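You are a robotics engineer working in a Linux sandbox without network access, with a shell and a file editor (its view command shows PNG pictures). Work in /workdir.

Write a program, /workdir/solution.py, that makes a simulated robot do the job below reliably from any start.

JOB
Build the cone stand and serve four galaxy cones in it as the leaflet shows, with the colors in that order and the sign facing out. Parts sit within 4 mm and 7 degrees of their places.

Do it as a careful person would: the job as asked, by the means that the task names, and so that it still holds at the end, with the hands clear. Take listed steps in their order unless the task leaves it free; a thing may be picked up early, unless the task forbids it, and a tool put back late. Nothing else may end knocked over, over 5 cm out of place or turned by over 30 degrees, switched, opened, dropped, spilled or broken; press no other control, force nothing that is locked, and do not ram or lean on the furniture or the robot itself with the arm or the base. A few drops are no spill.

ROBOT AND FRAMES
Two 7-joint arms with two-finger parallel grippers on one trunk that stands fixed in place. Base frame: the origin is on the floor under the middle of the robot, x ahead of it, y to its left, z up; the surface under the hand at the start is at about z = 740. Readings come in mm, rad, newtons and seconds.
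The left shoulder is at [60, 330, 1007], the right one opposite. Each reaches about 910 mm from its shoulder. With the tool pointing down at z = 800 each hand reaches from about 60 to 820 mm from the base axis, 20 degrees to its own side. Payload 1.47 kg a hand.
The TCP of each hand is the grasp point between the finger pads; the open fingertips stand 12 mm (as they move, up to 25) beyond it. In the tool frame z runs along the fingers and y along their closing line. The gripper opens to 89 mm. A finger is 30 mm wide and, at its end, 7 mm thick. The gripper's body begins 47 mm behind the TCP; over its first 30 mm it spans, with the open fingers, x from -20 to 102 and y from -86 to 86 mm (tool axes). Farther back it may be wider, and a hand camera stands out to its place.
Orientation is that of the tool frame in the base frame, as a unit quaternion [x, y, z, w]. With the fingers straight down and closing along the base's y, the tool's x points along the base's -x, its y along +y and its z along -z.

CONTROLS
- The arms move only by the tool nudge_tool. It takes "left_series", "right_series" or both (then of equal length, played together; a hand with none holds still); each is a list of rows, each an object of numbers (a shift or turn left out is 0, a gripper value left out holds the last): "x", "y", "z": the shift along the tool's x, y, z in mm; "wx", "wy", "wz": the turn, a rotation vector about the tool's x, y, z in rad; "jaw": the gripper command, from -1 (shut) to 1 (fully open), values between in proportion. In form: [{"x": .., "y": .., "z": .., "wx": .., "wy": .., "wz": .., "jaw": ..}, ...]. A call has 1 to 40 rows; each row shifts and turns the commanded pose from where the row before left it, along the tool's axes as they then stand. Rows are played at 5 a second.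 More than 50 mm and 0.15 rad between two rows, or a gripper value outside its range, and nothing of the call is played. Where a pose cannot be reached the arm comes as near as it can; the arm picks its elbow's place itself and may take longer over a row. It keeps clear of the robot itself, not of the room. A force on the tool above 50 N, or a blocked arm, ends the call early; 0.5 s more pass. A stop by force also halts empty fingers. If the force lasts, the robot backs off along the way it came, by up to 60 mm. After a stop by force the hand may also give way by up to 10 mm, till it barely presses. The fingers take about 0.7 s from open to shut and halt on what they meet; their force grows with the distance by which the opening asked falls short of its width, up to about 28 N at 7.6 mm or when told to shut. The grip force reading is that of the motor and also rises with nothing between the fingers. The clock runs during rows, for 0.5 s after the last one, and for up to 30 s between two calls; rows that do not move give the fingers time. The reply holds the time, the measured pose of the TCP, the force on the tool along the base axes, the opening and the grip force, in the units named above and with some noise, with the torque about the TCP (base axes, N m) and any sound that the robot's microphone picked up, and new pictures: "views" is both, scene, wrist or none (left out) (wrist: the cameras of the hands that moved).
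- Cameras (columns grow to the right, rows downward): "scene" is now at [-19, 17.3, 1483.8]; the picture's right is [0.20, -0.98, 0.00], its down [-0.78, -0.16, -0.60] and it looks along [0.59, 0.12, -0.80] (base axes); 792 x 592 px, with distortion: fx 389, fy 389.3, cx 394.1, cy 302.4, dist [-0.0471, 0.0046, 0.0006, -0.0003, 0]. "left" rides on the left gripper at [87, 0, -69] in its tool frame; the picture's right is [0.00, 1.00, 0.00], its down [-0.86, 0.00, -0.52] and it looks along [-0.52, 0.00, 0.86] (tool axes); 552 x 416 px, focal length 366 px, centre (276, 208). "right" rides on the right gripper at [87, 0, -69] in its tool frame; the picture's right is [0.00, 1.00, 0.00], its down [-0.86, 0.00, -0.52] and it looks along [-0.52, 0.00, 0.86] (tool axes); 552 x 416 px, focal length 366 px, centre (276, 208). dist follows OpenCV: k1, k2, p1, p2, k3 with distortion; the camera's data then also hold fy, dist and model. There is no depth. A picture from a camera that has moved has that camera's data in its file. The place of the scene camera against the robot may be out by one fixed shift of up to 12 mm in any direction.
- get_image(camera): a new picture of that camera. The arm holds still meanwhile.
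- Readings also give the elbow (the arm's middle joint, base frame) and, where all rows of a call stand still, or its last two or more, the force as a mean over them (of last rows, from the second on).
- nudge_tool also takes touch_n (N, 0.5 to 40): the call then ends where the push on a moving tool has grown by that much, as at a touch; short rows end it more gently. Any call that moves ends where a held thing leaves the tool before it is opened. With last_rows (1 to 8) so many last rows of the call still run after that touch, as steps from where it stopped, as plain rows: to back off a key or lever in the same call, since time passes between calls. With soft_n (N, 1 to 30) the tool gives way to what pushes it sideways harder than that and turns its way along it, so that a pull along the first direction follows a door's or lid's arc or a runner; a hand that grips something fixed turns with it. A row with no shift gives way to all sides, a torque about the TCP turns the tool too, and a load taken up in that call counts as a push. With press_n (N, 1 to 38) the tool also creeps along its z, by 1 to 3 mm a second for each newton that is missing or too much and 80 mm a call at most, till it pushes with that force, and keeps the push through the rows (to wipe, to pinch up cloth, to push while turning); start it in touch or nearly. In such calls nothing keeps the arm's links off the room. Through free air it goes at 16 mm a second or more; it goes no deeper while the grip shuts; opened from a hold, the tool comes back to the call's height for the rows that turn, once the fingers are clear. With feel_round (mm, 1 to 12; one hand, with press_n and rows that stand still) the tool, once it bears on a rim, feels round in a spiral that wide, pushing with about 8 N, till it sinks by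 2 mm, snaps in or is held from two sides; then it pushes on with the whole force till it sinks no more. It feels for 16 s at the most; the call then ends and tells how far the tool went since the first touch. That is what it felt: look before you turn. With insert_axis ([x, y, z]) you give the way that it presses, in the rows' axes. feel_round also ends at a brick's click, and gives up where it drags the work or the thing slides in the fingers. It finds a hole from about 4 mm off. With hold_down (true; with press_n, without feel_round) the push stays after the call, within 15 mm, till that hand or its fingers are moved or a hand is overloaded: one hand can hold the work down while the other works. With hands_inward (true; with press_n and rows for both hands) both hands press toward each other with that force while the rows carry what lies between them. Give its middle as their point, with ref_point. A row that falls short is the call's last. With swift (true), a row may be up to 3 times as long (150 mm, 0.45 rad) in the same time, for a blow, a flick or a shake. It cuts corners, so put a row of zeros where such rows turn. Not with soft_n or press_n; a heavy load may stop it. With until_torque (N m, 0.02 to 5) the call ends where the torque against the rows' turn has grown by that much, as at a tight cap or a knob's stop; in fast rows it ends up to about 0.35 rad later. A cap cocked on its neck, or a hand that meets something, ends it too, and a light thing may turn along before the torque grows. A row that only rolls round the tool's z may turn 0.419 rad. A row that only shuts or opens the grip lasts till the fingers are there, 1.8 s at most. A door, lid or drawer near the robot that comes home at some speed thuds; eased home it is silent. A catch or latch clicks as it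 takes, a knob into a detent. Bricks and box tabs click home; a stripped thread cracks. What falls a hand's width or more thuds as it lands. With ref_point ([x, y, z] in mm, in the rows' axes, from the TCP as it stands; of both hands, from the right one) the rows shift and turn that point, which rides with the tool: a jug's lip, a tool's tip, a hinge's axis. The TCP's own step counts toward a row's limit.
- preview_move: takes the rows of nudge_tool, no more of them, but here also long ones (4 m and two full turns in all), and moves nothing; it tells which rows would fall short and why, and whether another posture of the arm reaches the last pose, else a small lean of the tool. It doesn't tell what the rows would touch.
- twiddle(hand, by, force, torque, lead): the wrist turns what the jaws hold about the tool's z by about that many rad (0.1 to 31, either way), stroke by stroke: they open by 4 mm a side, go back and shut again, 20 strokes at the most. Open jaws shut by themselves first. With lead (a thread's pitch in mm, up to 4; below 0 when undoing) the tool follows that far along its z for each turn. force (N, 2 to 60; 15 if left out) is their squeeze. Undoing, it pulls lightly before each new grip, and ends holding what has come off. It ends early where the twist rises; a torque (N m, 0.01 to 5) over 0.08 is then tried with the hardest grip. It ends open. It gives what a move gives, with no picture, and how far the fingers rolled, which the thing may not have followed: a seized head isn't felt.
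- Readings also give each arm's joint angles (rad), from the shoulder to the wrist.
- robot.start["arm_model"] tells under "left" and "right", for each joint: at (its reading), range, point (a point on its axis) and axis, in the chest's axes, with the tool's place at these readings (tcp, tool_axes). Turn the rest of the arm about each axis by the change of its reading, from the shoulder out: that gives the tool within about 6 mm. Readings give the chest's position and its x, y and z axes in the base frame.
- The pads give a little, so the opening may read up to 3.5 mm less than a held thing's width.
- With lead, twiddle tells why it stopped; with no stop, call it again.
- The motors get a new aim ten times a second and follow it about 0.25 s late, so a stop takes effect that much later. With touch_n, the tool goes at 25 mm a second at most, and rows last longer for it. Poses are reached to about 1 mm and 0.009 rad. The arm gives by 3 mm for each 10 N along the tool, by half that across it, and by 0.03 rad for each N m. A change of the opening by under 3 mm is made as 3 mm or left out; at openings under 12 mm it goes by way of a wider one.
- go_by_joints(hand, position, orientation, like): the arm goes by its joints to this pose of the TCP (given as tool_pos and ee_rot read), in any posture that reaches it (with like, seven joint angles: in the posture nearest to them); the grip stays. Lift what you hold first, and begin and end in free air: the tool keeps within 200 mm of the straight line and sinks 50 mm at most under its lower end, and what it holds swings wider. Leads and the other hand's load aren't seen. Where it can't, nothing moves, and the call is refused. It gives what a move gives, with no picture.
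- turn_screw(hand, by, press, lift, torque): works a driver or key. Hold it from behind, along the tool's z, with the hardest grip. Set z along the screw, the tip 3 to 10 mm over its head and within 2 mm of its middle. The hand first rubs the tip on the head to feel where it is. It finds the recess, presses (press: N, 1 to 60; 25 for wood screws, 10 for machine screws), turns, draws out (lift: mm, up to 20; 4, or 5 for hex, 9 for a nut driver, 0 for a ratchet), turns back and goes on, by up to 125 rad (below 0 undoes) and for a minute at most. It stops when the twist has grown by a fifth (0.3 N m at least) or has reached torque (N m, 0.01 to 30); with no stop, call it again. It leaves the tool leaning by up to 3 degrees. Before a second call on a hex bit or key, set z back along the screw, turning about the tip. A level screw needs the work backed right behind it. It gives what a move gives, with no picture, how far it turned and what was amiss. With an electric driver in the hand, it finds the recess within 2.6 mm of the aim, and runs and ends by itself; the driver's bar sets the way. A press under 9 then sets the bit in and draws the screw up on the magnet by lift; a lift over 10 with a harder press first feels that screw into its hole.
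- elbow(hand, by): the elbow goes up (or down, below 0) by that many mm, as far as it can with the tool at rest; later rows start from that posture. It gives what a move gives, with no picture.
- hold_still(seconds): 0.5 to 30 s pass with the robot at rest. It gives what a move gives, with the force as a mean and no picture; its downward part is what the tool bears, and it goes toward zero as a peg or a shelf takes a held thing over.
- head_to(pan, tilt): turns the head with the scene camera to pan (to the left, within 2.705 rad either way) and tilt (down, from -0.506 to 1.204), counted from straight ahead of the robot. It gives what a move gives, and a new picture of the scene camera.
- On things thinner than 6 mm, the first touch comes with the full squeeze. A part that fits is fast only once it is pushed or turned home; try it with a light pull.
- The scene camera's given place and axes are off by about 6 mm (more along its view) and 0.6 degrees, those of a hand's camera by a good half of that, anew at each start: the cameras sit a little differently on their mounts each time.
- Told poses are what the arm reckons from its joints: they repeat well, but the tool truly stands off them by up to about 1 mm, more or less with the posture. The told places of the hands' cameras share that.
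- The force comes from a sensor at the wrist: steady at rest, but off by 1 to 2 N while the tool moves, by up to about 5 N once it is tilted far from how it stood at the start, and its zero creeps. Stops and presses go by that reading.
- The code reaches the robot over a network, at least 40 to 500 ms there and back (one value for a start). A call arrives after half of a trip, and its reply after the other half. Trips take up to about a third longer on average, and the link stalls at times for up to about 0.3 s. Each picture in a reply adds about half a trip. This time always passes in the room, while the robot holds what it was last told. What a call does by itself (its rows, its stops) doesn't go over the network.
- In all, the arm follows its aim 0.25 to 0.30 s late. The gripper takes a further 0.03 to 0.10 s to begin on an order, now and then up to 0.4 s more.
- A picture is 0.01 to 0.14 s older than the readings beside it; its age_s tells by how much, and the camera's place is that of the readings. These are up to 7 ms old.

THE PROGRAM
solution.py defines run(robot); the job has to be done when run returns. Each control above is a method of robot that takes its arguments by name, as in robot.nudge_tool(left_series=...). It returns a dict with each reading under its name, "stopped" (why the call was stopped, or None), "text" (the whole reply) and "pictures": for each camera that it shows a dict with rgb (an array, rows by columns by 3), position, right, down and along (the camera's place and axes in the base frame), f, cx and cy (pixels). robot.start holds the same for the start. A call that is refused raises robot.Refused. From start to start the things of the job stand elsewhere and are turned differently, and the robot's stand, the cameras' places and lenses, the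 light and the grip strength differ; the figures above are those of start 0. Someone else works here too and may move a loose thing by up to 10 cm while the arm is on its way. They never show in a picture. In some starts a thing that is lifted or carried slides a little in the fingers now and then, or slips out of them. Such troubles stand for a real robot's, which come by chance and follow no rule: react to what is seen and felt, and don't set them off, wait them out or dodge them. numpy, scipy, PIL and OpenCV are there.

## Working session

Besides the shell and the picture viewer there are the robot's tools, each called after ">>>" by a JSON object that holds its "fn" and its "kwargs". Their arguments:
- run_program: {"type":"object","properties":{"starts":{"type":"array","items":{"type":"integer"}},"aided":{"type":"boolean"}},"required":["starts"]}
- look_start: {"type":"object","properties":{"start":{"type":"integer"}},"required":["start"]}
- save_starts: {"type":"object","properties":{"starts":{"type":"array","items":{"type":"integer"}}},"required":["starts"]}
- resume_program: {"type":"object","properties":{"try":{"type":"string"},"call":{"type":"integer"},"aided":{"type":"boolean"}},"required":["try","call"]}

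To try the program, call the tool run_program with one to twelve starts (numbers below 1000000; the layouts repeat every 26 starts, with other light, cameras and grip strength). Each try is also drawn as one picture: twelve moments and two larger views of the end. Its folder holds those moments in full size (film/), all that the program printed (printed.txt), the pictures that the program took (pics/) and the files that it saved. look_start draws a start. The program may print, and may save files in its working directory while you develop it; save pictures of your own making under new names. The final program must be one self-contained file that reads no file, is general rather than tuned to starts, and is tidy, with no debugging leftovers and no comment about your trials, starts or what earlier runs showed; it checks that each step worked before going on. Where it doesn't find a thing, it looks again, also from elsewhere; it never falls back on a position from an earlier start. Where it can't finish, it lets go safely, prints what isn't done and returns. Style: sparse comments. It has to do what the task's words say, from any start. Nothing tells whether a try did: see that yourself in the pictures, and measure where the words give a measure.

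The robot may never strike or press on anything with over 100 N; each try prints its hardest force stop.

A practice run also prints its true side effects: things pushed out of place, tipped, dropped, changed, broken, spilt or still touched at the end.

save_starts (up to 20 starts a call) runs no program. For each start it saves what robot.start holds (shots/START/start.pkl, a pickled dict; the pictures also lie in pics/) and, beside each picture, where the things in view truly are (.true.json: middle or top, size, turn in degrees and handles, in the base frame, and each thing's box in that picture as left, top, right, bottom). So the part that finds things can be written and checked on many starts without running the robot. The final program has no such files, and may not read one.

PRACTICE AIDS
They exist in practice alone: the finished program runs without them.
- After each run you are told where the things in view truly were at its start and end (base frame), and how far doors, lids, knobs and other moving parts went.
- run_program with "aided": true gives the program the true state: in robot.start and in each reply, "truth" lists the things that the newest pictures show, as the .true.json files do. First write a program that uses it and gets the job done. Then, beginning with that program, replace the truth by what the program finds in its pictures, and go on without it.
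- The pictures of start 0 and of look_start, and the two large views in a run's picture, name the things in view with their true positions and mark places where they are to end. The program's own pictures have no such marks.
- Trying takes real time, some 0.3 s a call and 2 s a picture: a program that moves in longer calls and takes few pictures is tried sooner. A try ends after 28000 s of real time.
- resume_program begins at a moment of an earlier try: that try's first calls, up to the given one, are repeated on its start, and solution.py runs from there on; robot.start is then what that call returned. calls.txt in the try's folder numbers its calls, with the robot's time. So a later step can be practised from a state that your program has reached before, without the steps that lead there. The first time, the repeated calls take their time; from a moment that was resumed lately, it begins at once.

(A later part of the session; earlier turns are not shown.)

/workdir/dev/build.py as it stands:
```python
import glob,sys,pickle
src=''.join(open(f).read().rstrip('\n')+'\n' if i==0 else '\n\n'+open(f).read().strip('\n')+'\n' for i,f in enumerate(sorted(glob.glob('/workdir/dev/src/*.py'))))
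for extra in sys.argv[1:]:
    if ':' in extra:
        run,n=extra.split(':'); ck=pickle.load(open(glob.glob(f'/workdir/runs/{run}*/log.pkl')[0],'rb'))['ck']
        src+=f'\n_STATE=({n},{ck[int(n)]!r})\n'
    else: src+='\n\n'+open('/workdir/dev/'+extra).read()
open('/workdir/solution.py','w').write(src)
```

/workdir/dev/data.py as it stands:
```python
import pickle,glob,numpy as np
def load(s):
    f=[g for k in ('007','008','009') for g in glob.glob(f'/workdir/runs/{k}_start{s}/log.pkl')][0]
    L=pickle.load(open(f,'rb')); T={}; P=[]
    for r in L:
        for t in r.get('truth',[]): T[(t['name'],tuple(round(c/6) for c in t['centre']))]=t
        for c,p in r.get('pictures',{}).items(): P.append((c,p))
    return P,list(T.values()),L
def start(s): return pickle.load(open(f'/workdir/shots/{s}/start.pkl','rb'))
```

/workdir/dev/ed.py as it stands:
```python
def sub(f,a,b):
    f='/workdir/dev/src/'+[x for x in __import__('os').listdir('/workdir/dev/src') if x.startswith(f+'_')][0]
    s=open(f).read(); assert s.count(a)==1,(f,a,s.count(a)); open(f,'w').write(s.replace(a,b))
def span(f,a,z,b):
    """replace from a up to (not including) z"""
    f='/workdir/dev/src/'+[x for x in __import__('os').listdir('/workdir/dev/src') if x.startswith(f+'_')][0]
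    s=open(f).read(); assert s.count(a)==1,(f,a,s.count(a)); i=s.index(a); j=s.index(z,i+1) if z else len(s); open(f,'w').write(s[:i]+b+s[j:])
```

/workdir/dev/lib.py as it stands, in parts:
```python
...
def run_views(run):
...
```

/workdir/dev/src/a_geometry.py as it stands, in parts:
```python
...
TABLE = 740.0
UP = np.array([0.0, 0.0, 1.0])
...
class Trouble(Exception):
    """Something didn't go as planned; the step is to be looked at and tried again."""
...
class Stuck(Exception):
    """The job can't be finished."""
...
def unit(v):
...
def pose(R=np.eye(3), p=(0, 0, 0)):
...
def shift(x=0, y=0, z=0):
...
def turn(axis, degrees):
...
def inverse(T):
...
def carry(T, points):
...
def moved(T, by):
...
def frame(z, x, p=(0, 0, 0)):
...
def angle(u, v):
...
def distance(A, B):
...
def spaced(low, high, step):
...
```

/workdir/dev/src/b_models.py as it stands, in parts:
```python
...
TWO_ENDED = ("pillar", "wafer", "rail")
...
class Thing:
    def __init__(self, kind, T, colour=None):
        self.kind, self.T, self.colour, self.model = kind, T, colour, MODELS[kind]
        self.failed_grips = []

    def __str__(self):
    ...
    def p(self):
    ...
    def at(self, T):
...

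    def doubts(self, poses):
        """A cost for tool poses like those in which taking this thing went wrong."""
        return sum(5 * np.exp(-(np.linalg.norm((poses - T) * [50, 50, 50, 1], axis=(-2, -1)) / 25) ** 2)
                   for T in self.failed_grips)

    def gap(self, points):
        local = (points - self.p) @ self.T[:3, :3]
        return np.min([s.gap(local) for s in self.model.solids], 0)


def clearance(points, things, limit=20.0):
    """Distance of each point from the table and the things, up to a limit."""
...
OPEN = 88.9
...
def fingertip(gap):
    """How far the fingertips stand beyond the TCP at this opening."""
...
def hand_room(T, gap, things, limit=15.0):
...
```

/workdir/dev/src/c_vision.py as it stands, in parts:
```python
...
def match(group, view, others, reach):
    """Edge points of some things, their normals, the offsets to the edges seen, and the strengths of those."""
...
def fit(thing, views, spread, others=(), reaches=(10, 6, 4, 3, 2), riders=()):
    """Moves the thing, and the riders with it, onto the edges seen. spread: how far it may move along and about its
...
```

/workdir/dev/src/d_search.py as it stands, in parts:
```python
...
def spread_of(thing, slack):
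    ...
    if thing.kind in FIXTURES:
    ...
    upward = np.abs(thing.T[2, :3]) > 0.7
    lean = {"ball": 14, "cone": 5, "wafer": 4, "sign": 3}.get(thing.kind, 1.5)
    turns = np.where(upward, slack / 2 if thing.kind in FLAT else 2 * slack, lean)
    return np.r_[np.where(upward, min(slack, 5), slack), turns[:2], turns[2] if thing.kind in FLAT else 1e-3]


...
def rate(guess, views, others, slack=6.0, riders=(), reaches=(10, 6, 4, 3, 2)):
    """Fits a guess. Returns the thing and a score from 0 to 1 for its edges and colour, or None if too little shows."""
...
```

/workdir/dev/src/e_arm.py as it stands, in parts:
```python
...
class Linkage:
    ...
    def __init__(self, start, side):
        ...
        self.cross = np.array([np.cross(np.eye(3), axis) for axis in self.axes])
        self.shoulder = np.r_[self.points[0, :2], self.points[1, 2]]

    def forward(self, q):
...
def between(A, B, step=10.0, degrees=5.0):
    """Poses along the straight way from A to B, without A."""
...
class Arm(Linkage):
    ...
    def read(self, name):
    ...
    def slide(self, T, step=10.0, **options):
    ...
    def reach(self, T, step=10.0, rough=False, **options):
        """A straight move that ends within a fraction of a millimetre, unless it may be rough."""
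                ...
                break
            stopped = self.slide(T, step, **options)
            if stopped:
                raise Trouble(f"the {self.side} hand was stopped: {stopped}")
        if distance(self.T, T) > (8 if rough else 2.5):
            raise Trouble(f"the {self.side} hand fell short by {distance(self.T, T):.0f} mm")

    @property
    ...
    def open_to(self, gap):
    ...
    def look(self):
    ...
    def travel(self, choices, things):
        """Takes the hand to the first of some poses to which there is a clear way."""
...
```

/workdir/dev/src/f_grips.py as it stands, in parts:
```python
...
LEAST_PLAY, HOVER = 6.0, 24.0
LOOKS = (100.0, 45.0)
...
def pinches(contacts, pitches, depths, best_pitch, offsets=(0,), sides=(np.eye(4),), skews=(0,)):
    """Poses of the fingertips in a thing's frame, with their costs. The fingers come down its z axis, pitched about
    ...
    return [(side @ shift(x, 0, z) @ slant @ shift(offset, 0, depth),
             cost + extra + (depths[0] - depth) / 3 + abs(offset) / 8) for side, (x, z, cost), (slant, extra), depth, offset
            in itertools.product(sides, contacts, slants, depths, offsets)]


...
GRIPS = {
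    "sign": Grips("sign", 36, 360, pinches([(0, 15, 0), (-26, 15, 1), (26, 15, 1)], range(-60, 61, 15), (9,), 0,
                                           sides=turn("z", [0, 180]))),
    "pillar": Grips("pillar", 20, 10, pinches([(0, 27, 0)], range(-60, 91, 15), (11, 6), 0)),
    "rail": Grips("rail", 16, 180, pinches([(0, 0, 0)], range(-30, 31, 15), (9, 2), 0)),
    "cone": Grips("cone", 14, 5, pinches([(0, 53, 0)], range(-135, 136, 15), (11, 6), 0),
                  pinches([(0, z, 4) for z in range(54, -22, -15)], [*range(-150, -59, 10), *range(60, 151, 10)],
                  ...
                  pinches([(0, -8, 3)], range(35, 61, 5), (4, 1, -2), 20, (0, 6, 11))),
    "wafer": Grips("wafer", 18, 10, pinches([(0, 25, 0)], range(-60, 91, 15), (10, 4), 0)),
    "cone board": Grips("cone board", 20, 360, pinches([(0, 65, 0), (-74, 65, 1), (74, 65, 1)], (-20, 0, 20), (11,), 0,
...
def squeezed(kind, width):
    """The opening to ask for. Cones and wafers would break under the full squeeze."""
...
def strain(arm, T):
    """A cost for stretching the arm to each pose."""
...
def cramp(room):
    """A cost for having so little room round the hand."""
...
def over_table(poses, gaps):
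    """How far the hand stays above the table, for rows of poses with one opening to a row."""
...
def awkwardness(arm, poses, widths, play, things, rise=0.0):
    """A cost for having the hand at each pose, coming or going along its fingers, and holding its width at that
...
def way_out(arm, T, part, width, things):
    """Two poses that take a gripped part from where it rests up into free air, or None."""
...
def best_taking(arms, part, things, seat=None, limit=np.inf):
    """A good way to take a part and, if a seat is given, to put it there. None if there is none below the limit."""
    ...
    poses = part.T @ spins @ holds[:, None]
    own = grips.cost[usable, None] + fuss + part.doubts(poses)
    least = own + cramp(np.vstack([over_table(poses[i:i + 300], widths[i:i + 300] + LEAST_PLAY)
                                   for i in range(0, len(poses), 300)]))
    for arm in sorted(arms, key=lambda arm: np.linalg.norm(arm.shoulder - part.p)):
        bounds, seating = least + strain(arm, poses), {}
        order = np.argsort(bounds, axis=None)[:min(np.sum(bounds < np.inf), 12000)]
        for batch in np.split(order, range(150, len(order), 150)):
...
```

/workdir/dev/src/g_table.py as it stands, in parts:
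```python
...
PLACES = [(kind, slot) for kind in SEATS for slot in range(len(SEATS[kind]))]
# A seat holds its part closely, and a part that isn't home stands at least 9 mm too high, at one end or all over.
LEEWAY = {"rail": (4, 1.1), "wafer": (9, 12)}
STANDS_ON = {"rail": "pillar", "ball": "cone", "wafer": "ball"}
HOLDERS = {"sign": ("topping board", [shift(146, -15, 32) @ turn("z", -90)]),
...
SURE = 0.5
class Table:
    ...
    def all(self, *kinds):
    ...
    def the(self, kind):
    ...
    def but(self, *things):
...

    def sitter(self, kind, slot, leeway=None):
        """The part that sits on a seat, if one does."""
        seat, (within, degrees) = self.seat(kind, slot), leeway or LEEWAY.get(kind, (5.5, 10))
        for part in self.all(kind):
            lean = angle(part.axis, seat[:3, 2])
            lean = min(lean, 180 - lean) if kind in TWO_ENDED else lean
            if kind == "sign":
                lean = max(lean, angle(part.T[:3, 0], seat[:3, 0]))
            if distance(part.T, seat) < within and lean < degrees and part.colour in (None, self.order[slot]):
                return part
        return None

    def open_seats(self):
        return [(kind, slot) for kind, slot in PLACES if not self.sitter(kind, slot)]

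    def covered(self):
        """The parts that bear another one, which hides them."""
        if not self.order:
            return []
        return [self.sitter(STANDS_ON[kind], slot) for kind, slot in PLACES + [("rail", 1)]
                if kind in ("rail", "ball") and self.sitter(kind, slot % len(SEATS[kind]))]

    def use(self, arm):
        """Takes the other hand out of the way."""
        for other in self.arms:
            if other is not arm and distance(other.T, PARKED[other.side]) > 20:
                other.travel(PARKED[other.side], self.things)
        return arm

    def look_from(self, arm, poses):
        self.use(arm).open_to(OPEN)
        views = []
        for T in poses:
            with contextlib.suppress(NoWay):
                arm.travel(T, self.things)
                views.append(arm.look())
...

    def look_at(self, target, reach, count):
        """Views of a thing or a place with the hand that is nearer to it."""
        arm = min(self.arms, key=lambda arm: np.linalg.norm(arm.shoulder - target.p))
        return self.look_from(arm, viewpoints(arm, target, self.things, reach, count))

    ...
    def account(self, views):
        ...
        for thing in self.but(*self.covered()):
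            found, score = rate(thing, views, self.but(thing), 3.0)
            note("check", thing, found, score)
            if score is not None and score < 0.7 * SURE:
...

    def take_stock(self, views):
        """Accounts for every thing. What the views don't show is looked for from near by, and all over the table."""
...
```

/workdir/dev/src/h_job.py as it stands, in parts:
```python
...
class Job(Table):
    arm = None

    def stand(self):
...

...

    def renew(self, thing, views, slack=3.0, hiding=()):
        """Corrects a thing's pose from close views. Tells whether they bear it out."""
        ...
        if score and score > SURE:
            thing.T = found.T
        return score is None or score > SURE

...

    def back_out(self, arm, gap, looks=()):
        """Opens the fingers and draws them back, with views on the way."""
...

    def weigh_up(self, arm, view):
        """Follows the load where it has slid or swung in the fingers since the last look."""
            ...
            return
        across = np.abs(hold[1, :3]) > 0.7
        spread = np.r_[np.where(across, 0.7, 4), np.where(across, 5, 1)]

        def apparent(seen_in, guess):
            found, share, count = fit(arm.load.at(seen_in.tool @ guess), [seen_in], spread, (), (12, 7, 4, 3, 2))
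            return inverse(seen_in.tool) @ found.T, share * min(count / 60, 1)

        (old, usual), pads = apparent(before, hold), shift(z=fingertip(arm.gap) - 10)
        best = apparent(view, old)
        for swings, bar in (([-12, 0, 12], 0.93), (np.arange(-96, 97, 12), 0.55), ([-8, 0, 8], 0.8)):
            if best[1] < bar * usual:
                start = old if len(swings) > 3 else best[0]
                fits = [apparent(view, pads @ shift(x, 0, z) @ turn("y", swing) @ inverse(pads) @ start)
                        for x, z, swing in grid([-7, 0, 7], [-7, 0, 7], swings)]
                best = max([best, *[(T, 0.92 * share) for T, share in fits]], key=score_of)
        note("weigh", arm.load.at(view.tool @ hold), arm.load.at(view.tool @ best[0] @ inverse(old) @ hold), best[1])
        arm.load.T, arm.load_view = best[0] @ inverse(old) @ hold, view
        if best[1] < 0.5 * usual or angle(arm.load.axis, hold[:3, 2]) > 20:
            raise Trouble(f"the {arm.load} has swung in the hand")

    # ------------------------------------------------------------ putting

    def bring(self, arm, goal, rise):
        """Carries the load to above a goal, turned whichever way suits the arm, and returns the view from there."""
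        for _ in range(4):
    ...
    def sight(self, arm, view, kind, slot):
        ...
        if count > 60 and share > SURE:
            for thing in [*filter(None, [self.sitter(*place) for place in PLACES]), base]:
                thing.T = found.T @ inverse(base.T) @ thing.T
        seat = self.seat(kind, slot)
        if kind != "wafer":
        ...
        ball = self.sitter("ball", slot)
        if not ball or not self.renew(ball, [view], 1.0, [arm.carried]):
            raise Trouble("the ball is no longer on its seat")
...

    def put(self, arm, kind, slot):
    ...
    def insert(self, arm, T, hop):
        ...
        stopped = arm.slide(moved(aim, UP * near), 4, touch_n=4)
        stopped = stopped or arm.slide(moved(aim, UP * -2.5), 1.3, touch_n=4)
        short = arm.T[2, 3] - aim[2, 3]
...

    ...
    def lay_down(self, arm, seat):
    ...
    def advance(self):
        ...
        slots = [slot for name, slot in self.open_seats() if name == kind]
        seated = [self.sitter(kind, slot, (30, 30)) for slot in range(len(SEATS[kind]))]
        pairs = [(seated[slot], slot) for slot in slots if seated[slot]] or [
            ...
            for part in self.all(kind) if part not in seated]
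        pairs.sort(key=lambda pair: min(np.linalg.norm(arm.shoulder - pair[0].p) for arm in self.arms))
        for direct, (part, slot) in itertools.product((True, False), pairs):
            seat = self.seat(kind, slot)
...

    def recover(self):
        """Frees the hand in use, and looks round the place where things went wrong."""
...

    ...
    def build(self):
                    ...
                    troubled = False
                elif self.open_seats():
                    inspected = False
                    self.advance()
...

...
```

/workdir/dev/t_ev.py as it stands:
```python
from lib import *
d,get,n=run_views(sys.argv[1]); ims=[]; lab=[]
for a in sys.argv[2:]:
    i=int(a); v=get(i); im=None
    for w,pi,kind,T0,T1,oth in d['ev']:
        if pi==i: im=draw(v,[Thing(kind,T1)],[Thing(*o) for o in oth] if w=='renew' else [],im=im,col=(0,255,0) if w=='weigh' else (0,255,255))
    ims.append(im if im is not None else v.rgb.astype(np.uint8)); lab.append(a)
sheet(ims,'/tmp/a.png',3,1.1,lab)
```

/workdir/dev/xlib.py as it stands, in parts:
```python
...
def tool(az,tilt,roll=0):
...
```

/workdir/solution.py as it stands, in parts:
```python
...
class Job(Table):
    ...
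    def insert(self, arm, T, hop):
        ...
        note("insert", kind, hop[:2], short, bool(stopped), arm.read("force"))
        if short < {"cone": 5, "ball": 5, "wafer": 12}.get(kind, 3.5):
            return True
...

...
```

```bash
cd /workdir/dev; export OMP_NUM_THREADS=1 OPENBLAS_NUM_THREADS=1; cat > e2.py <<'E'
from ed import *
# doubts belong to the arm
sub('b','''        self.failed_grips = []
''','')
span('b','    def doubts(','    def gap(self, points):\n        local','')
sub('e','''        self.shoulder = np.r_[self.points[0, :2], self.points[1, 2]]
''','''        self.shoulder, self.failed_grips = np.r_[self.points[0, :2], self.points[1, 2]], []

    def doubts(self, T):
        """A cost for poses like those in which a grip has failed."""
        return sum(5 * np.exp(-(np.linalg.norm((T - failed) * [50, 50, 50, 1], axis=(-2, -1)) / 25) ** 2)
                   for failed in self.failed_grips)
''')
sub('f','''    own = grips.cost[usable, None] + fuss + part.doubts(poses)
    least = own + cramp(np.vstack([over_table(poses[i:i + 300], widths[i:i + 300] + LEAST_PLAY)
                                   for i in range(0, len(poses), 300)]))
''','''    low = cramp(np.vstack([over_table(poses[i:i + 300], widths[i:i + 300] + LEAST_PLAY)
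                           for i in range(0, len(poses), 300)]))
''')
sub('f','''        bounds, seating = least + strain(arm, poses), {}
''','''        own = grips.cost[usable, None] + fuss + arm.doubts(poses)
        bounds, seating = own + low + strain(arm, poses), {}
''')
sub('e','''            stopped = self.slide(T, step, **options)
            if stopped:
                raise Trouble(f"the {self.side} hand was stopped: {stopped}")
''','''            stopped = self.slide(T, step, **options)
            if stopped and distance(self.T, T) < 2:
                break
            if stopped:
                raise Trouble(f"the {self.side} hand was stopped: {stopped}")
''')
# leans
sub('d','''    lean = {"ball": 14, "cone": 5, "wafer": 4, "sign": 3}.get(thing.kind, 1.5)
''','''    lean = {"ball": 14, "cone": 5, "wafer": 4 if upward[2] else 12, "sign": 3}.get(thing.kind, 1.5) * min(slack / 3, 1)
''')
# seats
span('g','# A seat holds its part','STANDS_ON','''# How far a seated part may seem to be off: sideways, in height and in lean. One that isn't home stands much higher.
LEEWAY = {"rail": (5, 3, 1.1), "wafer": (11, 12, 14)}
''')
span('g','    def sitter(','    def open_seats','''    def sitter(self, kind, slot, leeway=None):
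        """The part that sits on a seat, if one does."""
        seat = self.seat(kind, slot)
        for part in self.all(kind):
            off, lean = part.p - seat[:3, 3], angle(part.axis, seat[:3, 2])
            lean = min(lean, 180 - lean) if kind in TWO_ENDED else lean
            if kind == "sign":
                lean = max(lean, angle(part.T[:3, 0], seat[:3, 0]))
            near = np.less([np.hypot(*off[:2]), abs(off[2]), lean], leeway or LEEWAY.get(kind, (8, 5.5, 12)))
            if near.all() and part.colour in (None, self.order[slot]):
                return part
        return None

    def seated(self):
        """The parts that are in place, with their seats."""
        places = PLACES if self.order and self.all("base") else []
        return {self.sitter(*place): self.seat(*place) for place in places if self.sitter(*place)}

''')
span('g','    def covered(','    def use(','''    def covered(self):
        """The seated parts that bear another one, which hides them."""
        seated = self.seated()
        return [part for part in seated if any(
            STANDS_ON.get(other.kind) == part.kind and (other.kind == "rail" or distance(other.T, part.T) < 85)
            for other in seated)]

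    def refit(self, thing, views, hiding=()):
        """A known thing as the views show it, and its score."""
        seat = self.seated().get(thing)
        guess, slack = (thing, 3.0) if seat is None else (thing.at(seat), 1.5)
        return rate(guess, views, [*self.but(thing), *hiding], slack, reaches=(14, 9, 6, 4, 3, 2))

    def correct(self, thing, T):
        """Sets a thing's pose. The base takes along what sits on it."""
        for part in self.seated() if thing.kind == "base" else ():
            part.T = T @ inverse(thing.T) @ part.T
        thing.T = T

''')
sub('g','''STANDS_ON = {"rail": "pillar", "ball": "cone", "wafer": "ball"}''','''STANDS_ON = {"rail": "pillar", "ball": "cone"}''')
sub('g','''            found, score = rate(thing, views, self.but(thing), 3.0)
''','''            found, score = self.refit(thing, views)
''')
sub('g','''                thing.T = found.T
        for kind in self.missing''','''                self.correct(thing, found.T)
        for kind in self.missing''')

span('h','    def renew(','    def back_out','''    def renew(self, thing, views, hiding=()):
        """Corrects a thing's pose from close views. Tells whether they bear it out."""
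        found, score = self.refit(thing, views, hiding)
        note("renew", thing, found, score)
        if score and score > SURE:
            self.correct(thing, found.T)
        return score is None or score > SURE

    def approach(self, arm, thing, hold, width):
        """Comes up to a thing with open fingers, and makes sure of its pose on the way."""
        plays = spaced(LEAST_PLAY, min(GRIPS[thing.kind].play, OPEN - width), 3)
        room = hand_room(np.array([thing.T @ hold] * len(plays)), width + plays, self.but(thing), 4)
        self.arm = self.use(arm)
        arm.open_to(width + plays[room >= min(room[0], 4) - 0.3].max())
        arm.travel(thing.T @ hold @ shift(z=-LOOKS[0]), self.things)
        views = []
        for back in LOOKS:
            arm.reach(thing.T @ hold @ shift(z=-back), 8)
            views.append(arm.look())
            if not self.renew(thing, views):
                raise Trouble(f"the {thing} is no longer where it was")

    def grip(self, arm, thing, T, width):
        try:
            arm.reach(T, 5, touch_n=7)
            arm.open_to(squeezed(thing.kind, width))
            note("gripped", thing, arm.gap, width)
            if abs(arm.gap - width + 2) > 5 or arm.gap < arm.asked + 1:
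                raise Trouble(f"the grip on the {thing} failed")
        except Trouble:
            self.back_out(arm, width + LEAST_PLAY + 2)
            raise

    def take(self, taking):
        arm, part, hold, width = taking.arm, taking.part, taking.spin @ taking.hold, taking.width
        others = self.but(part)
        arm.failed_grips.append(part.T @ hold)
        self.approach(arm, part, hold, width)
        T, held = part.T @ hold, part.at(part.T @ taking.spin)
        way = way_out(arm, T, held, width, others)
        if way is None or hand_room(T, arm.gap, others) < -0.5:
            if distance(T, arm.failed_grips[-1]) > 1.5:
                arm.failed_grips.pop()
            raise Trouble(f"the {part} has to be taken another way")
        self.grip(arm, part, T, width)
        arm.load = held.at(inverse(arm.T) @ held.T)
        self.things.remove(part)
        arm.load_view = arm.look()
        for T in way:
            arm.reach(T, 5, touch_n=20, rough=True)
        self.weigh_up(arm, arm.look())
        arm.failed_grips.pop()

    def drag(self, board, goal):
        """Slides the cone board over the table by its rack."""
        arm, grips, others = self.nearest(board), GRIPS[board.kind], self.but(board)
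        cost = grips.cost + sum(awkwardness(arm, T @ grips.T, grips.width, LEAST_PLAY, others) for T in (board.T, goal))
        if cost.min() == np.inf:
            raise Trouble(f"no hand can get at the {board}")
        hold, width = grips.T[cost.argmin()], grips.width[cost.argmin()]
        self.approach(arm, board, hold, width)
        self.grip(arm, board, board.T @ hold, width)
        before = arm.T
        try:
            arm.reach(goal @ inverse(board.T) @ before, 4, rough=True, touch_n=25)
        finally:
            after = arm.T @ inverse(before) @ board.T
            board.T = frame(UP, after[:3, 0], [*after[:2, 3], TABLE])
            views = self.back_out(arm, OPEN, LOOKS[1:] + LOOKS[:1])
        self.renew(board, views)

''')
sub('h','''[seen_in], spread, (), (12''','''[seen_in], spread, self.things, (12''')
sub('h','''            for thing in [*filter(None, [self.sitter(*place) for place in PLACES]), base]:
                thing.T = found.T @ inverse(base.T) @ thing.T
''','''            self.correct(base, found.T)
''')
sub('h','self.renew(ball, [view], 1.0, [arm.carried])','self.renew(ball, [view], [arm.carried])')
sub('h','self.sitter(kind, slot, (30, 30))','self.sitter(kind, slot, (30, 30, 30))')
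span('h','        for direct, (part, slot) in','    def recover','''        for part, slot in pairs:
            taking = best_taking(self.arms, part, self.but(part), self.seat(kind, slot))
            if taking:
                note("plan", part, slot, True, taking.cost, taking.arm.side, taking.width)
                self.take(taking)
                return self.put(taking.arm, kind, slot)
        for part, slot in pairs:
            taking = best_taking(self.arms, part, self.but(part))
            if self.make_room(part, taking.cost - 5 if taking else np.inf):
                return None
            if taking:
                note("plan", part, slot, False, taking.cost, taking.arm.side, taking.width)
                self.take(taking)
                return self.lay_down(taking.arm, self.seat(kind, slot))
        raise Stuck(f"no hand can get at the {pairs[0][0]}")

    def free_way(self, board, goal):
        """Whether the board can slide to a goal without meeting anything that stands clear of it now."""
        others = [thing for thing in self.but(board) if board.gap(carry(thing.T, thing.model.shell)).min() > 3]
        skin = board.model.skin[board.model.skin[:, 2] > 4][::5]
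        return clearance(carry(between(board.T, goal, 15), skin), others).min() > 2

    def make_room(self, part, limit):
        """Draws the cone board back if that lets a hand take the part at a cost below the limit."""
        board = self.the("cone board")
        if self.board_home is None and part.kind == "cone" and self.sitter("rail", 0):
            for way in (110, 80, 50):
                goal = moved(board.T, -way * board.T[:3, 0] * np.sign(board.T[0, 0]))
                things = [*self.but(part, board), board.at(goal)]
                if self.free_way(board, goal) and best_taking(self.arms, part, things, limit=limit):
                    note("drag", way, limit)
                    self.board_home = board.T
                    self.drag(board, goal)
                    self.take_stock(self.look_at(part, 260, 2))
                    return True
        return False

    def tidy(self):
        """Puts the cone board back."""
        board = self.the("cone board")
        if distance(board.T, self.board_home) > 10:
            self.drag(board, self.board_home)
        self.board_home = None

''')
sub('h','''                elif self.open_seats():
                    inspected = False''','''                elif self.board_home is not None and all(kind != "cone" for kind, _ in self.open_seats()):
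                    self.tidy()
                elif self.open_seats():
                    inspected = False''')
sub('h','''    arm = None
''','''    arm = board_home = None
''')
sub('g','''    def look_at(self, target, reach, count):
        """Views of a thing or a place with the hand that is nearer to it."""
        arm = min(self.arms, key=lambda arm: np.linalg.norm(arm.shoulder - target.p))
''','''    def nearest(self, thing):
        return min(self.arms, key=lambda arm: np.linalg.norm(arm.shoulder - thing.p))

    def look_at(self, target, reach, count):
        """Views of a thing or a place with the hand that is nearer to it."""
        arm = self.nearest(target)
''')
sub('h','''key=lambda pair: min(np.linalg.norm(arm.shoulder - pair[0].p) for arm in self.arms))''','''key=lambda pair: np.linalg.norm(self.nearest(pair[0]).shoulder - pair[0].p))''')
E
python3 e2.py; cat > t_weigh.py <<'E'
"""t_weigh.py RUN i,j,k : track from picture i (gripped; pose from the last renew before it) on to j, k"""
from lib import *
import types
d,get,n=run_views(sys.argv[1])
def note(*w):
    print(w[0],w[1], *(['d',(w[2].p-w[1].p).round(1),round(angle(w[1].axis,w[2].axis),1),round(w[3],2),w[2].p.round(1),'tilt',round(angle(w[2].axis,UP))] if w[0]=='weigh' else []))
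import lib; lib.note=note
for a in sys.argv[2:]:
    i,*js=map(int,a.split(',')); e=[e for e in d['ev'] if e[0] in('weigh','renew') and e[1]<=i][-1]; v0=get(i)
    arm=types.SimpleNamespace(load=Thing(e[2],inverse(v0.tool)@e[4]),load_view=v0,gap=v0.gap); t0=time.time()
    job=types.SimpleNamespace(things=[Thing(*o) for o in e[5]])
    for j in js:
        v1=get(j)
        try: Job.weigh_up(job,arm,v1)
        except Trouble as t: print(t)
        print('   %.1fs'%(time.time()-t0),[ (x['centre'],x['tilt']) for x in v1.truth or [] if np.linalg.norm(x['centre']-v1.tool[:3,3])<60])
E
python3 t_weigh.py 025_start1 24,25,26; python3 t_weigh.py 025_start0 24,25,26
```

```text
weigh sign d [-0.3 -2.6  0.6] 13.4 0.37 [ 781.6 -120.9  839.8] tilt 13
   0.5s [([779.0, -117.0, 839.0], 6)]
weigh sign d [12.1  0.1  5.9] 11.9 0.38 [571.6  32.5 816.8] tilt 29
   1.0s [([555.0, 31.0, 806.0], 2)]
weigh sign d [-0.1  1.9  0.8] 2.0 0.69 [ 794.3 -211.9  838.8] tilt 2
   0.1s [([794.0, -215.0, 822.0], 3)]
weigh sign d [  4.9   1.4 -13.5] 1.2 0.85 [520.2  -7.6 807.4] tilt 0
   0.6s [([519.0, -9.0, 804.0], 2)]
```

```bash
cd /workdir/dev; export OMP_NUM_THREADS=1 OPENBLAS_NUM_THREADS=1; python3 t_ev.py 025_start1 23 24 25 26 37 38; grep -n "p2[2-6] " ../runs/025_start1/notes.txt | head -12 | cut -c1-200
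```

```text
23:[90 p22 194s] renew sign [798.0, -115.5, 772.5] d[-1.6, 0.7, -0.1] 2.2deg 0.99 err[1.0, -0.5, 0.5] tilt0.1/0
24:[95 p23 200s] renew sign [797.9, -115.6, 772.6] d[-0.1, -0.1, 0.1] 0.1deg 0.99 err[0.9, -0.6, 0.6] tilt0.1/0
25:[99 p23 206s] gripped sign@[798, -116, 773] 5.90 6.00
26:[105 p25 214s] weigh sign [779.4, -108.8, 837.7] d[0.0, 8.8, -1.9] 2.6deg 0.82 err[0.4, 8.2, -1.3] tilt6.6/6
27:[108 p26 220s] weigh sign [549.7, 29.8, 809.6] d[2.2, 0.2, 1.3] 0.1deg 0.92 err[-5.3, -1.2, 3.6] tilt0.5/2
28:[108 p26 220s] stand base [546.9, 70.4, 749.8] d[0.3, -0.7, -0.0] 0.0deg 0.90 228 err[1.9, -0.6, 0.8] tilt0.1/0
29:[113 p26 226s] insert sign [0.0, 0.0] 11.08 True [-0.3, 0.1, 0.0]
30:[116 p26 230s] insert sign [1.0, 0.0] 10.68 True [-0.1, 0.0, 0.1]
31:[119 p26 234s] insert sign [-1.0, -0.0] 11.08 True [0.0, 0.2, -0.4]
```

View /tmp/a.png

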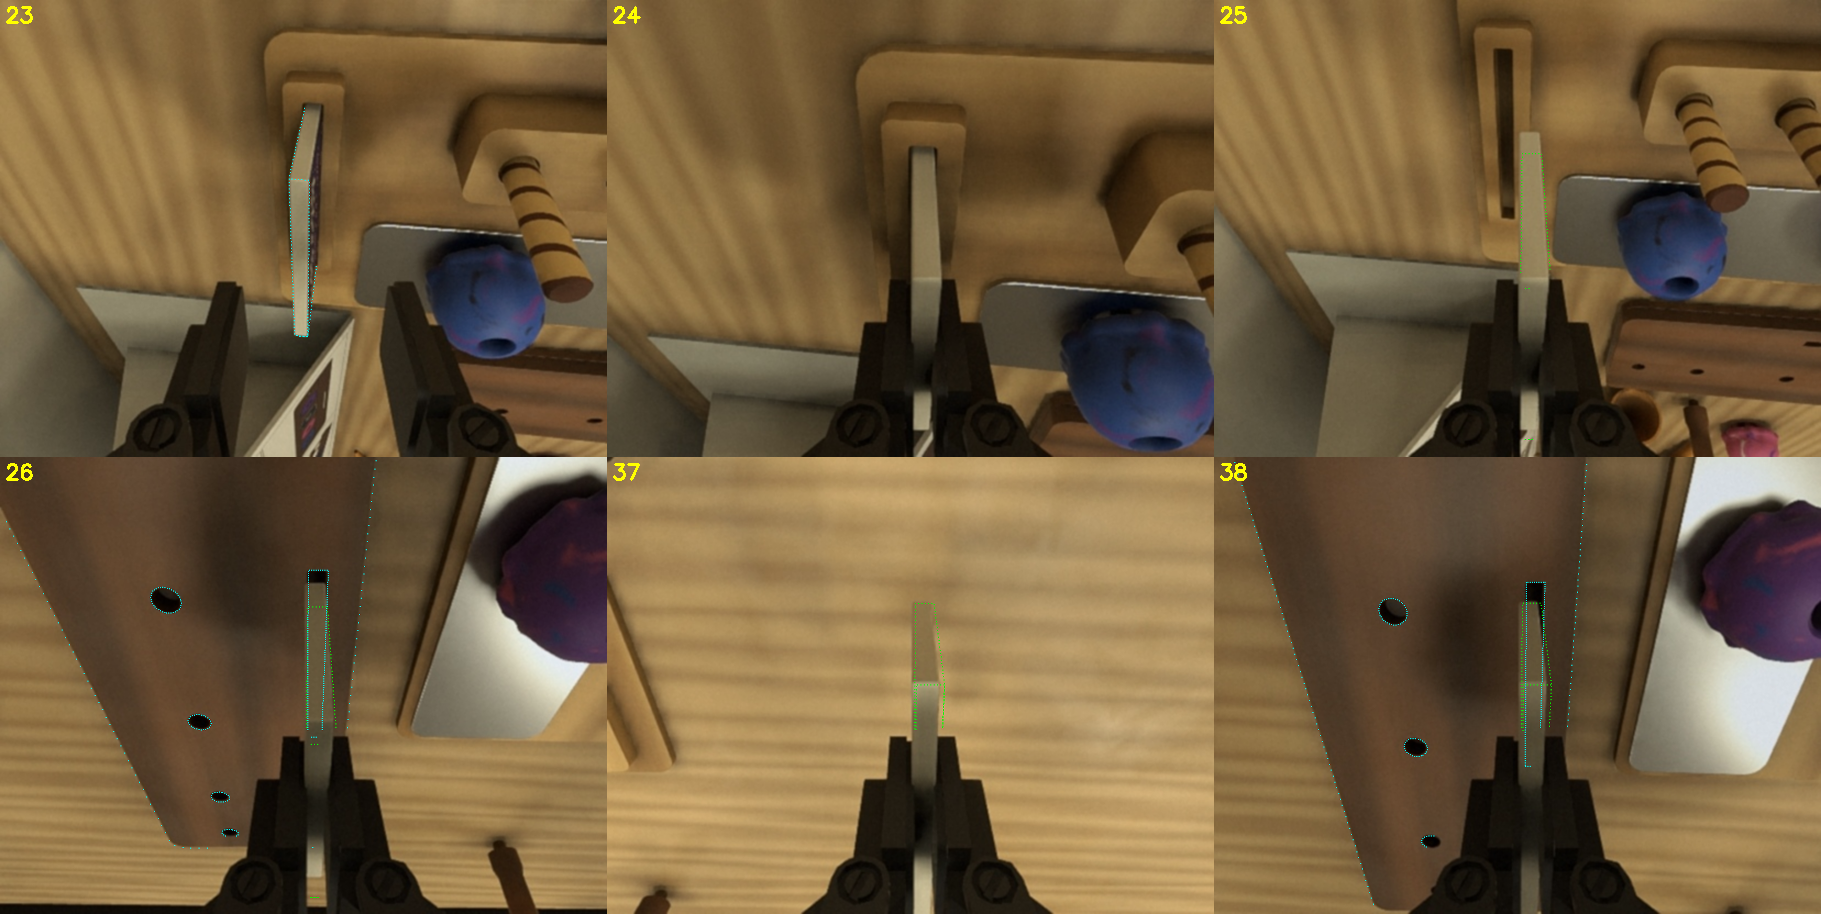

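```bash
cd /workdir/dev; export OMP_NUM_THREADS=1 OPENBLAS_NUM_THREADS=1; python3 - <<'E'
s=open('t_weigh.py').read()
s=s.replace("arm=types.SimpleNamespace(load=Thing(e[2],inverse(v0.tool)@e[4])","w=[x for x in d['ev'] if x[0]=='weigh' and x[1]==js[0]][0]; arm=types.SimpleNamespace(load=Thing(e[2],inverse(get(js[0]).tool)@w[3])")
open('t_weigh.py','w').write(s)
E
python3 t_weigh.py 025_start1 24,25,26; python3 t_weigh.py 025_start0 24,25,26;  python3 t_weigh.py 025_start1 36,37,38; python3 t_ev.py 025_start0 24 25 26; grep -n "p2[2-6] " ../runs/025_start0/notes.txt | head -12 | cut -c1-200
```

```text
weigh sign d [-0. -0. -0.] 0.1 0.93 [ 779.4 -117.6  839.5] tilt 6
   0.5s [([779.0, -117.0, 839.0], 6)]
weigh sign d [ 1.6  0.1 -0.5] 2.1 0.91 [557.9  30.2 810.2] tilt 1
   0.6s [([555.0, 31.0, 806.0], 2)]
weigh sign d [  0.5  -3.9 -11.6] 1.3 0.83 [ 793.3 -216.9  826.8] tilt 2
   0.5s [([794.0, -215.0, 822.0], 3)]
weigh sign d [-0.7 -0.1 -1.3] 1.1 0.99 [519.9  -9.  807.7] tilt 1
   0.6s [([519.0, -9.0, 804.0], 2)]
weigh sign d [-0.1  0.1  0.5] 0.4 0.98 [ 573.8 -331.2  833.2] tilt 1
   0.1s [([573.0, -329.0, 832.0], 1)]
weigh sign d [-0.1  0.1 -0.8] 0.3 0.99 [548.8  29.7 809.1] tilt 1
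   0.1s [([548.0, 31.0, 809.0], 1)]
23:[81 p22 177s] renew sign [796.2, -214.5, 771.3] d[-0.7, -0.1, -0.5] 0.9deg 1.00 err[-0.8, 0.5, -0.7] tilt0.4/0
24:[86 p23 182s] renew sign [796.3, -214.0, 770.8] d[0.1, 0.5, -0.4] 0.4deg 1.00 err[-0.7, 1.0, -1.2] tilt0.7/0
25:[90 p23 188s] gripped sign@[796, -214, 771] 6.00 6.00
26:[96 p25 194s] weigh sign [793.2, -218.0, 827.2] d[0.5, -4.9, -11.2] 1.3deg 0.84 err[-0.8, -3.0, 5.2] tilt2.1/3
27:[99 p26 201s] still sign [521.6, -8.5, 809.4] d[0,0,0] 0.0deg 1.0 err[2.6, 0.5, 5.4] tilt0.3/2
28:[99 p26 201s] stand base [509.6, 30.5, 749.4] d[0.5, -0.2, -0.0] 0.0deg 0.97 239 err[-0.4, 0.5, 0.4] tilt0.0/0
29:[103 p26 205s] insert sign [0.0, 0.0] 16.66 True [0.1, -0.1, 0.0]
30:[106 p26 209s] insert sign [0.9, 0.3] 6.66 True [0.4, 0.0, 0.2]
31:[107 p26 210s] trouble the sign is no longer in the right hand
32:[107 p26 210s] step 
```

View /tmp/a.png

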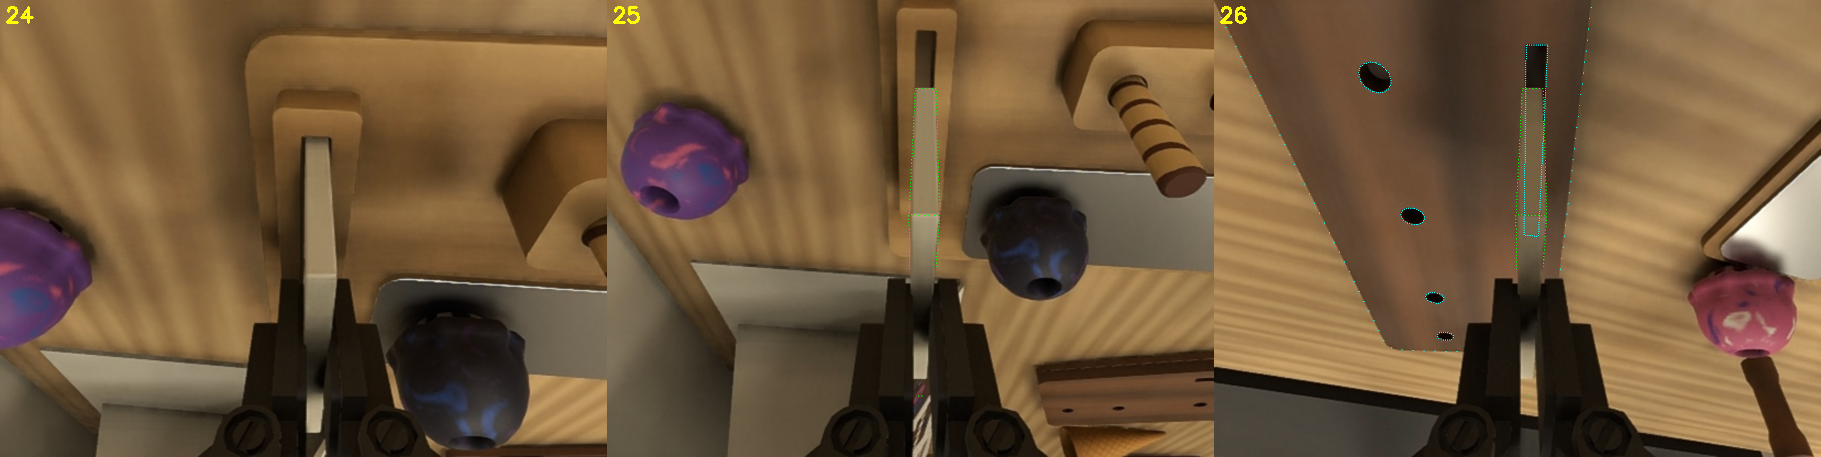

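```bash
cd /workdir/dev; export OMP_NUM_THREADS=1 OPENBLAS_NUM_THREADS=1; cat > e3.py <<'E'
from ed import *
span('h','        across = np.abs(hold[1','        note("weigh"','''        across = np.abs(hold[1, :3]) > 0.7
        upright = min(abs((seen_in.tool @ hold)[2, 2]) for seen_in in (before, view)) > 0.94
        spread = np.r_[(1.2, 1.2, 8) if upright else np.where(across, 0.7, 4), np.where(across, 5, 1)]
        downs = [unit(seen_in.tool[2, :3] * [-1, 0, -1]) for seen_in in (view, before)[:2 - upright]]

        def apparent(seen_in, guess):
            """The load's pose in the hand and its score, in which the edges that a slide would move count most."""
            found, share, count = fit(arm.load.at(seen_in.tool @ guess), [seen_in], spread, self.things, (12, 7, 4, 3, 2))
            if count:
                _, normals, offset, strength = match([found], seen_in, self.things, 3)
                level = np.abs(normals[:, 1]) > 0.7
                share = (share + np.sum(level * (np.abs(offset) < 1.5) * (strength > 0.15)) / (level.sum() + 2)) / 2
            return inverse(seen_in.tool) @ found.T, share * min(count / 60, 1)

        (old, usual), pads = apparent(before, hold), shift(z=fingertip(arm.gap) - 10)
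        best = apparent(view, old)
        for stage, (drops, swings, bar) in enumerate([(range(0, 26, 5), (-10, 0, 10), 0.96),
                                                      ((0, 8, 16), range(-96, 97, 12), 0.6), ((-6, 0, 6), (-8, 0, 8), 0.8)]):
            if best[1] < bar * usual:
                start = best[0] if stage == 2 else old
                fits = [apparent(view, shift(*drop * down) @ pads @ turn("y", swing) @ inverse(pads) @ start)
                        for down in downs for drop in drops for swing in swings]
                best = max([best, *[(T, 0.92 * share) for T, share in fits]], key=score_of)
''')
sub('f','''range(-60, 61, 15), (9,), 0,
                                           sides''','''range(-60, 61, 15), (21, 15, 9), 0,
                                           sides''')
sub('f','pinches([(0, 27, 0)], range(-60, 91, 15), (11, 6), 0)','pinches([(0, 27, 0)], range(-60, 91, 15), (21, 16, 11, 6), 0)')
sub('f','pinches([(0, 53, 0)], range(-135, 136, 15), (11, 6), 0)','pinches([(0, 53, 0)], range(-135, 136, 15), (16, 11, 6), 0)')
sub('f','pinches([(0, 25, 0)], range(-60, 91, 15), (10, 4), 0)','pinches([(0, 25, 0)], range(-60, 91, 15), (20, 15, 10, 4), 0)')
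sub('f','(depths[0] - depth) / 3','(depths[0] - depth) / 5')
sub('h','moved(aim, UP * -2.5), 1.3','moved(aim, UP * -5), 1.3')
E
python3 e3.py; cat > t_weighall.py <<'E'
"""replays every in-hand sequence of some runs"""
from lib import *
import types,lib
NM={'cone':'waffle','ball':'ice','sign':'sign','pillar':'pillar','rail':'rail','wafer':'wafer'}
for run in sys.argv[1:]:
    d,get,n=run_views(run); ev=d['ev']; arm=None
    for k,e in enumerate(ev):
        if e[0]!='weigh': continue
        v=get(e[1])
        if ev[k-1][0]=='renew' and ev[k-1][1]==e[1]-2 and ev[k-1][2]==e[2]:
            v0=get(e[1]-1); arm=types.SimpleNamespace(load=Thing(e[2],inverse(v.tool)@e[3]),load_view=v0,gap=v0.gap); job=types.SimpleNamespace(things=[Thing(*o) for o in ev[k-1][5]])
        if arm is None or arm.load.kind!=e[2]: continue
        out=[]; lib.note=lambda *w:out.append(w); t0=time.time(); tr=''
        try: Job.weigh_up(job,arm,v)
        except Trouble as t: tr=' TROUBLE'
        if out[0][0]=='still': continue
        w=out[0]; c=[x for x in v.truth or [] if NM[e[2]] in x['name']]; c=min(c,key=lambda x:np.linalg.norm(x['centre']-w[2].p)) if c else None
        print(run,e[1],e[2],'d',(w[2].p-w[1].p).round(1),round(angle(w[1].axis,w[2].axis),1),'s%.2f'%w[3],*(['err',(w[2].p-c['centre']).round(1),'old',(e[4][:3,3]-c['centre']).round(1),'tilt',round(angle(w[2].axis,UP)),c['tilt']] if c else []),'%.1fs'%(time.time()-t0),tr)
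E
python3 t_weighall.py 025_start0 025_start1 024_start0 024_start1 023_start7 023_start1
```

```text
025_start0 25 sign d [  1.2  -1.5 -17.1] 2.4 s0.86 err [-0.1  0.5 -0.7] old [-0.8 -3.   5.2] tilt 3 3 0.4s 
025_start0 26 sign d [0.2 0.  0.3] 0.5 s0.95 err [-0.7 -0.1 -0.2] old [2.6 0.5 5.4] tilt 2 2 0.1s 
025_start0 46 rail d [-0.  0. -0.] 0.3 s0.99 err [-0.3  2.  -0.6] old [-0.3  2.  -0.6] tilt 0 0 0.2s 
025_start0 66 cone d [-0.1 -0.1  0.1] 0.3 s0.74 err [1.2 1.7 0.4] old [1.3 1.7 0.3] tilt 1 0 0.1s 
025_start0 80 cone d [-0.3  0.5 -1.1] 2.0 s0.97 err [-0.6 -0.3  0.7] old [-0.6 -1.   1.5] tilt 2 1 0.1s 
025_start0 93 ball d [-0.3 -0.7 -0. ] 1.9 s0.57 err [-1.7  0.   1.5] old [-1.8 -0.3  1.7] tilt 17 18 0.6s 
025_start1 25 sign d [-0.1 -0.2  0.7] 0.6 s0.92 err [ 0.3 -0.8  1.3] old [ 0.4  8.2 -1.3] tilt 6 6 0.1s 
025_start1 26 sign d [ 0.9  0.1 -1.4] 0.8 s0.90 err [ 2.4 -0.8  3.9] old [-5.3 -1.2  3.6] tilt 2 2 0.1s 
025_start1 29 sign d [-0.3 -0.  -0.2] 0.2 s0.86 err [ 1.3 -1.6  3.5] old [-4.1 -1.8  3.2] tilt 1 2 0.4s 
025_start1 37 sign d [ 0.  -0.   0.8] 0.5 s0.93 err [ 0.9 -2.3  1.6] old [ 0.8 -2.2  1.3] tilt 1 1 0.1s 
025_start1 38 sign d [-0.1  0.1 -0.7] 0.2 s0.93 err [ 1.  -1.4  0.5] old [ 0.8 -1.3  0.1] tilt 1 1 0.1s 
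025_start1 58 rail d [-0.  0.  0.] 0.3 s0.99 err [0.3 1.5 0.2] old [0.3 1.5 0.2] tilt 1 0 0.2s 
025_start1 94 cone d [-1.  -0.3 -0.1] 1.2 s0.81 err [ 1.3 -0.2  0.9] old [ 1.3 -0.3  0.8] tilt 1 0 1.5s 
024_start1 25 sign d [-0.   0.7 -0.8] 0.8 s0.89 err [ 0.8 -0.1  0.9] old [ 0.8 -0.2  1. ] tilt 6 6 0.1s 
024_start1 26 sign d [0.2 0.  0.4] 0.6 s0.86 err [ 1.1 -1.1  0.7] old [16.7 -0.8 19.1] tilt 1 1 0.1s 
```

```bash
cd /workdir/dev; export OMP_NUM_THREADS=1 OPENBLAS_NUM_THREADS=1; python3 - <<'E'
from ed import *
sub('h','''short < {"cone": 5, "ball": 5, "wafer": 12}.get(kind, 3.5)''','''short < (12 if kind == "wafer" else 5)''')
E
python3 t_feas.py 3 25; python3 build.py h.py; python3 -m pyflakes ../solution.py 2>&1 | head
```

```text
{'sign': (154, np.int64(154)), 'pillar': (44, np.int64(44)), 'rail': (10, np.int64(10)), 'cone': (4342, np.int64(55)), 'ball': (80, np.int64(26)), 'wafer': (44, np.int64(44)), 'cone board': (18, np.int64(18))}
3: sign R9 pillar L0 R1 rail L1 cone L4 L4 L5 (L20) ball L8 L8 R8 L9 wafer R1 R1 R1 R1 23s
25: sign (R19) pillar L1 L0 rail L1 cone L5 L4 L4 L7 ball L8 L8 L10 R11 wafer L1 R3 R3 R2 13s
python3.13: No module named pyflakes
```

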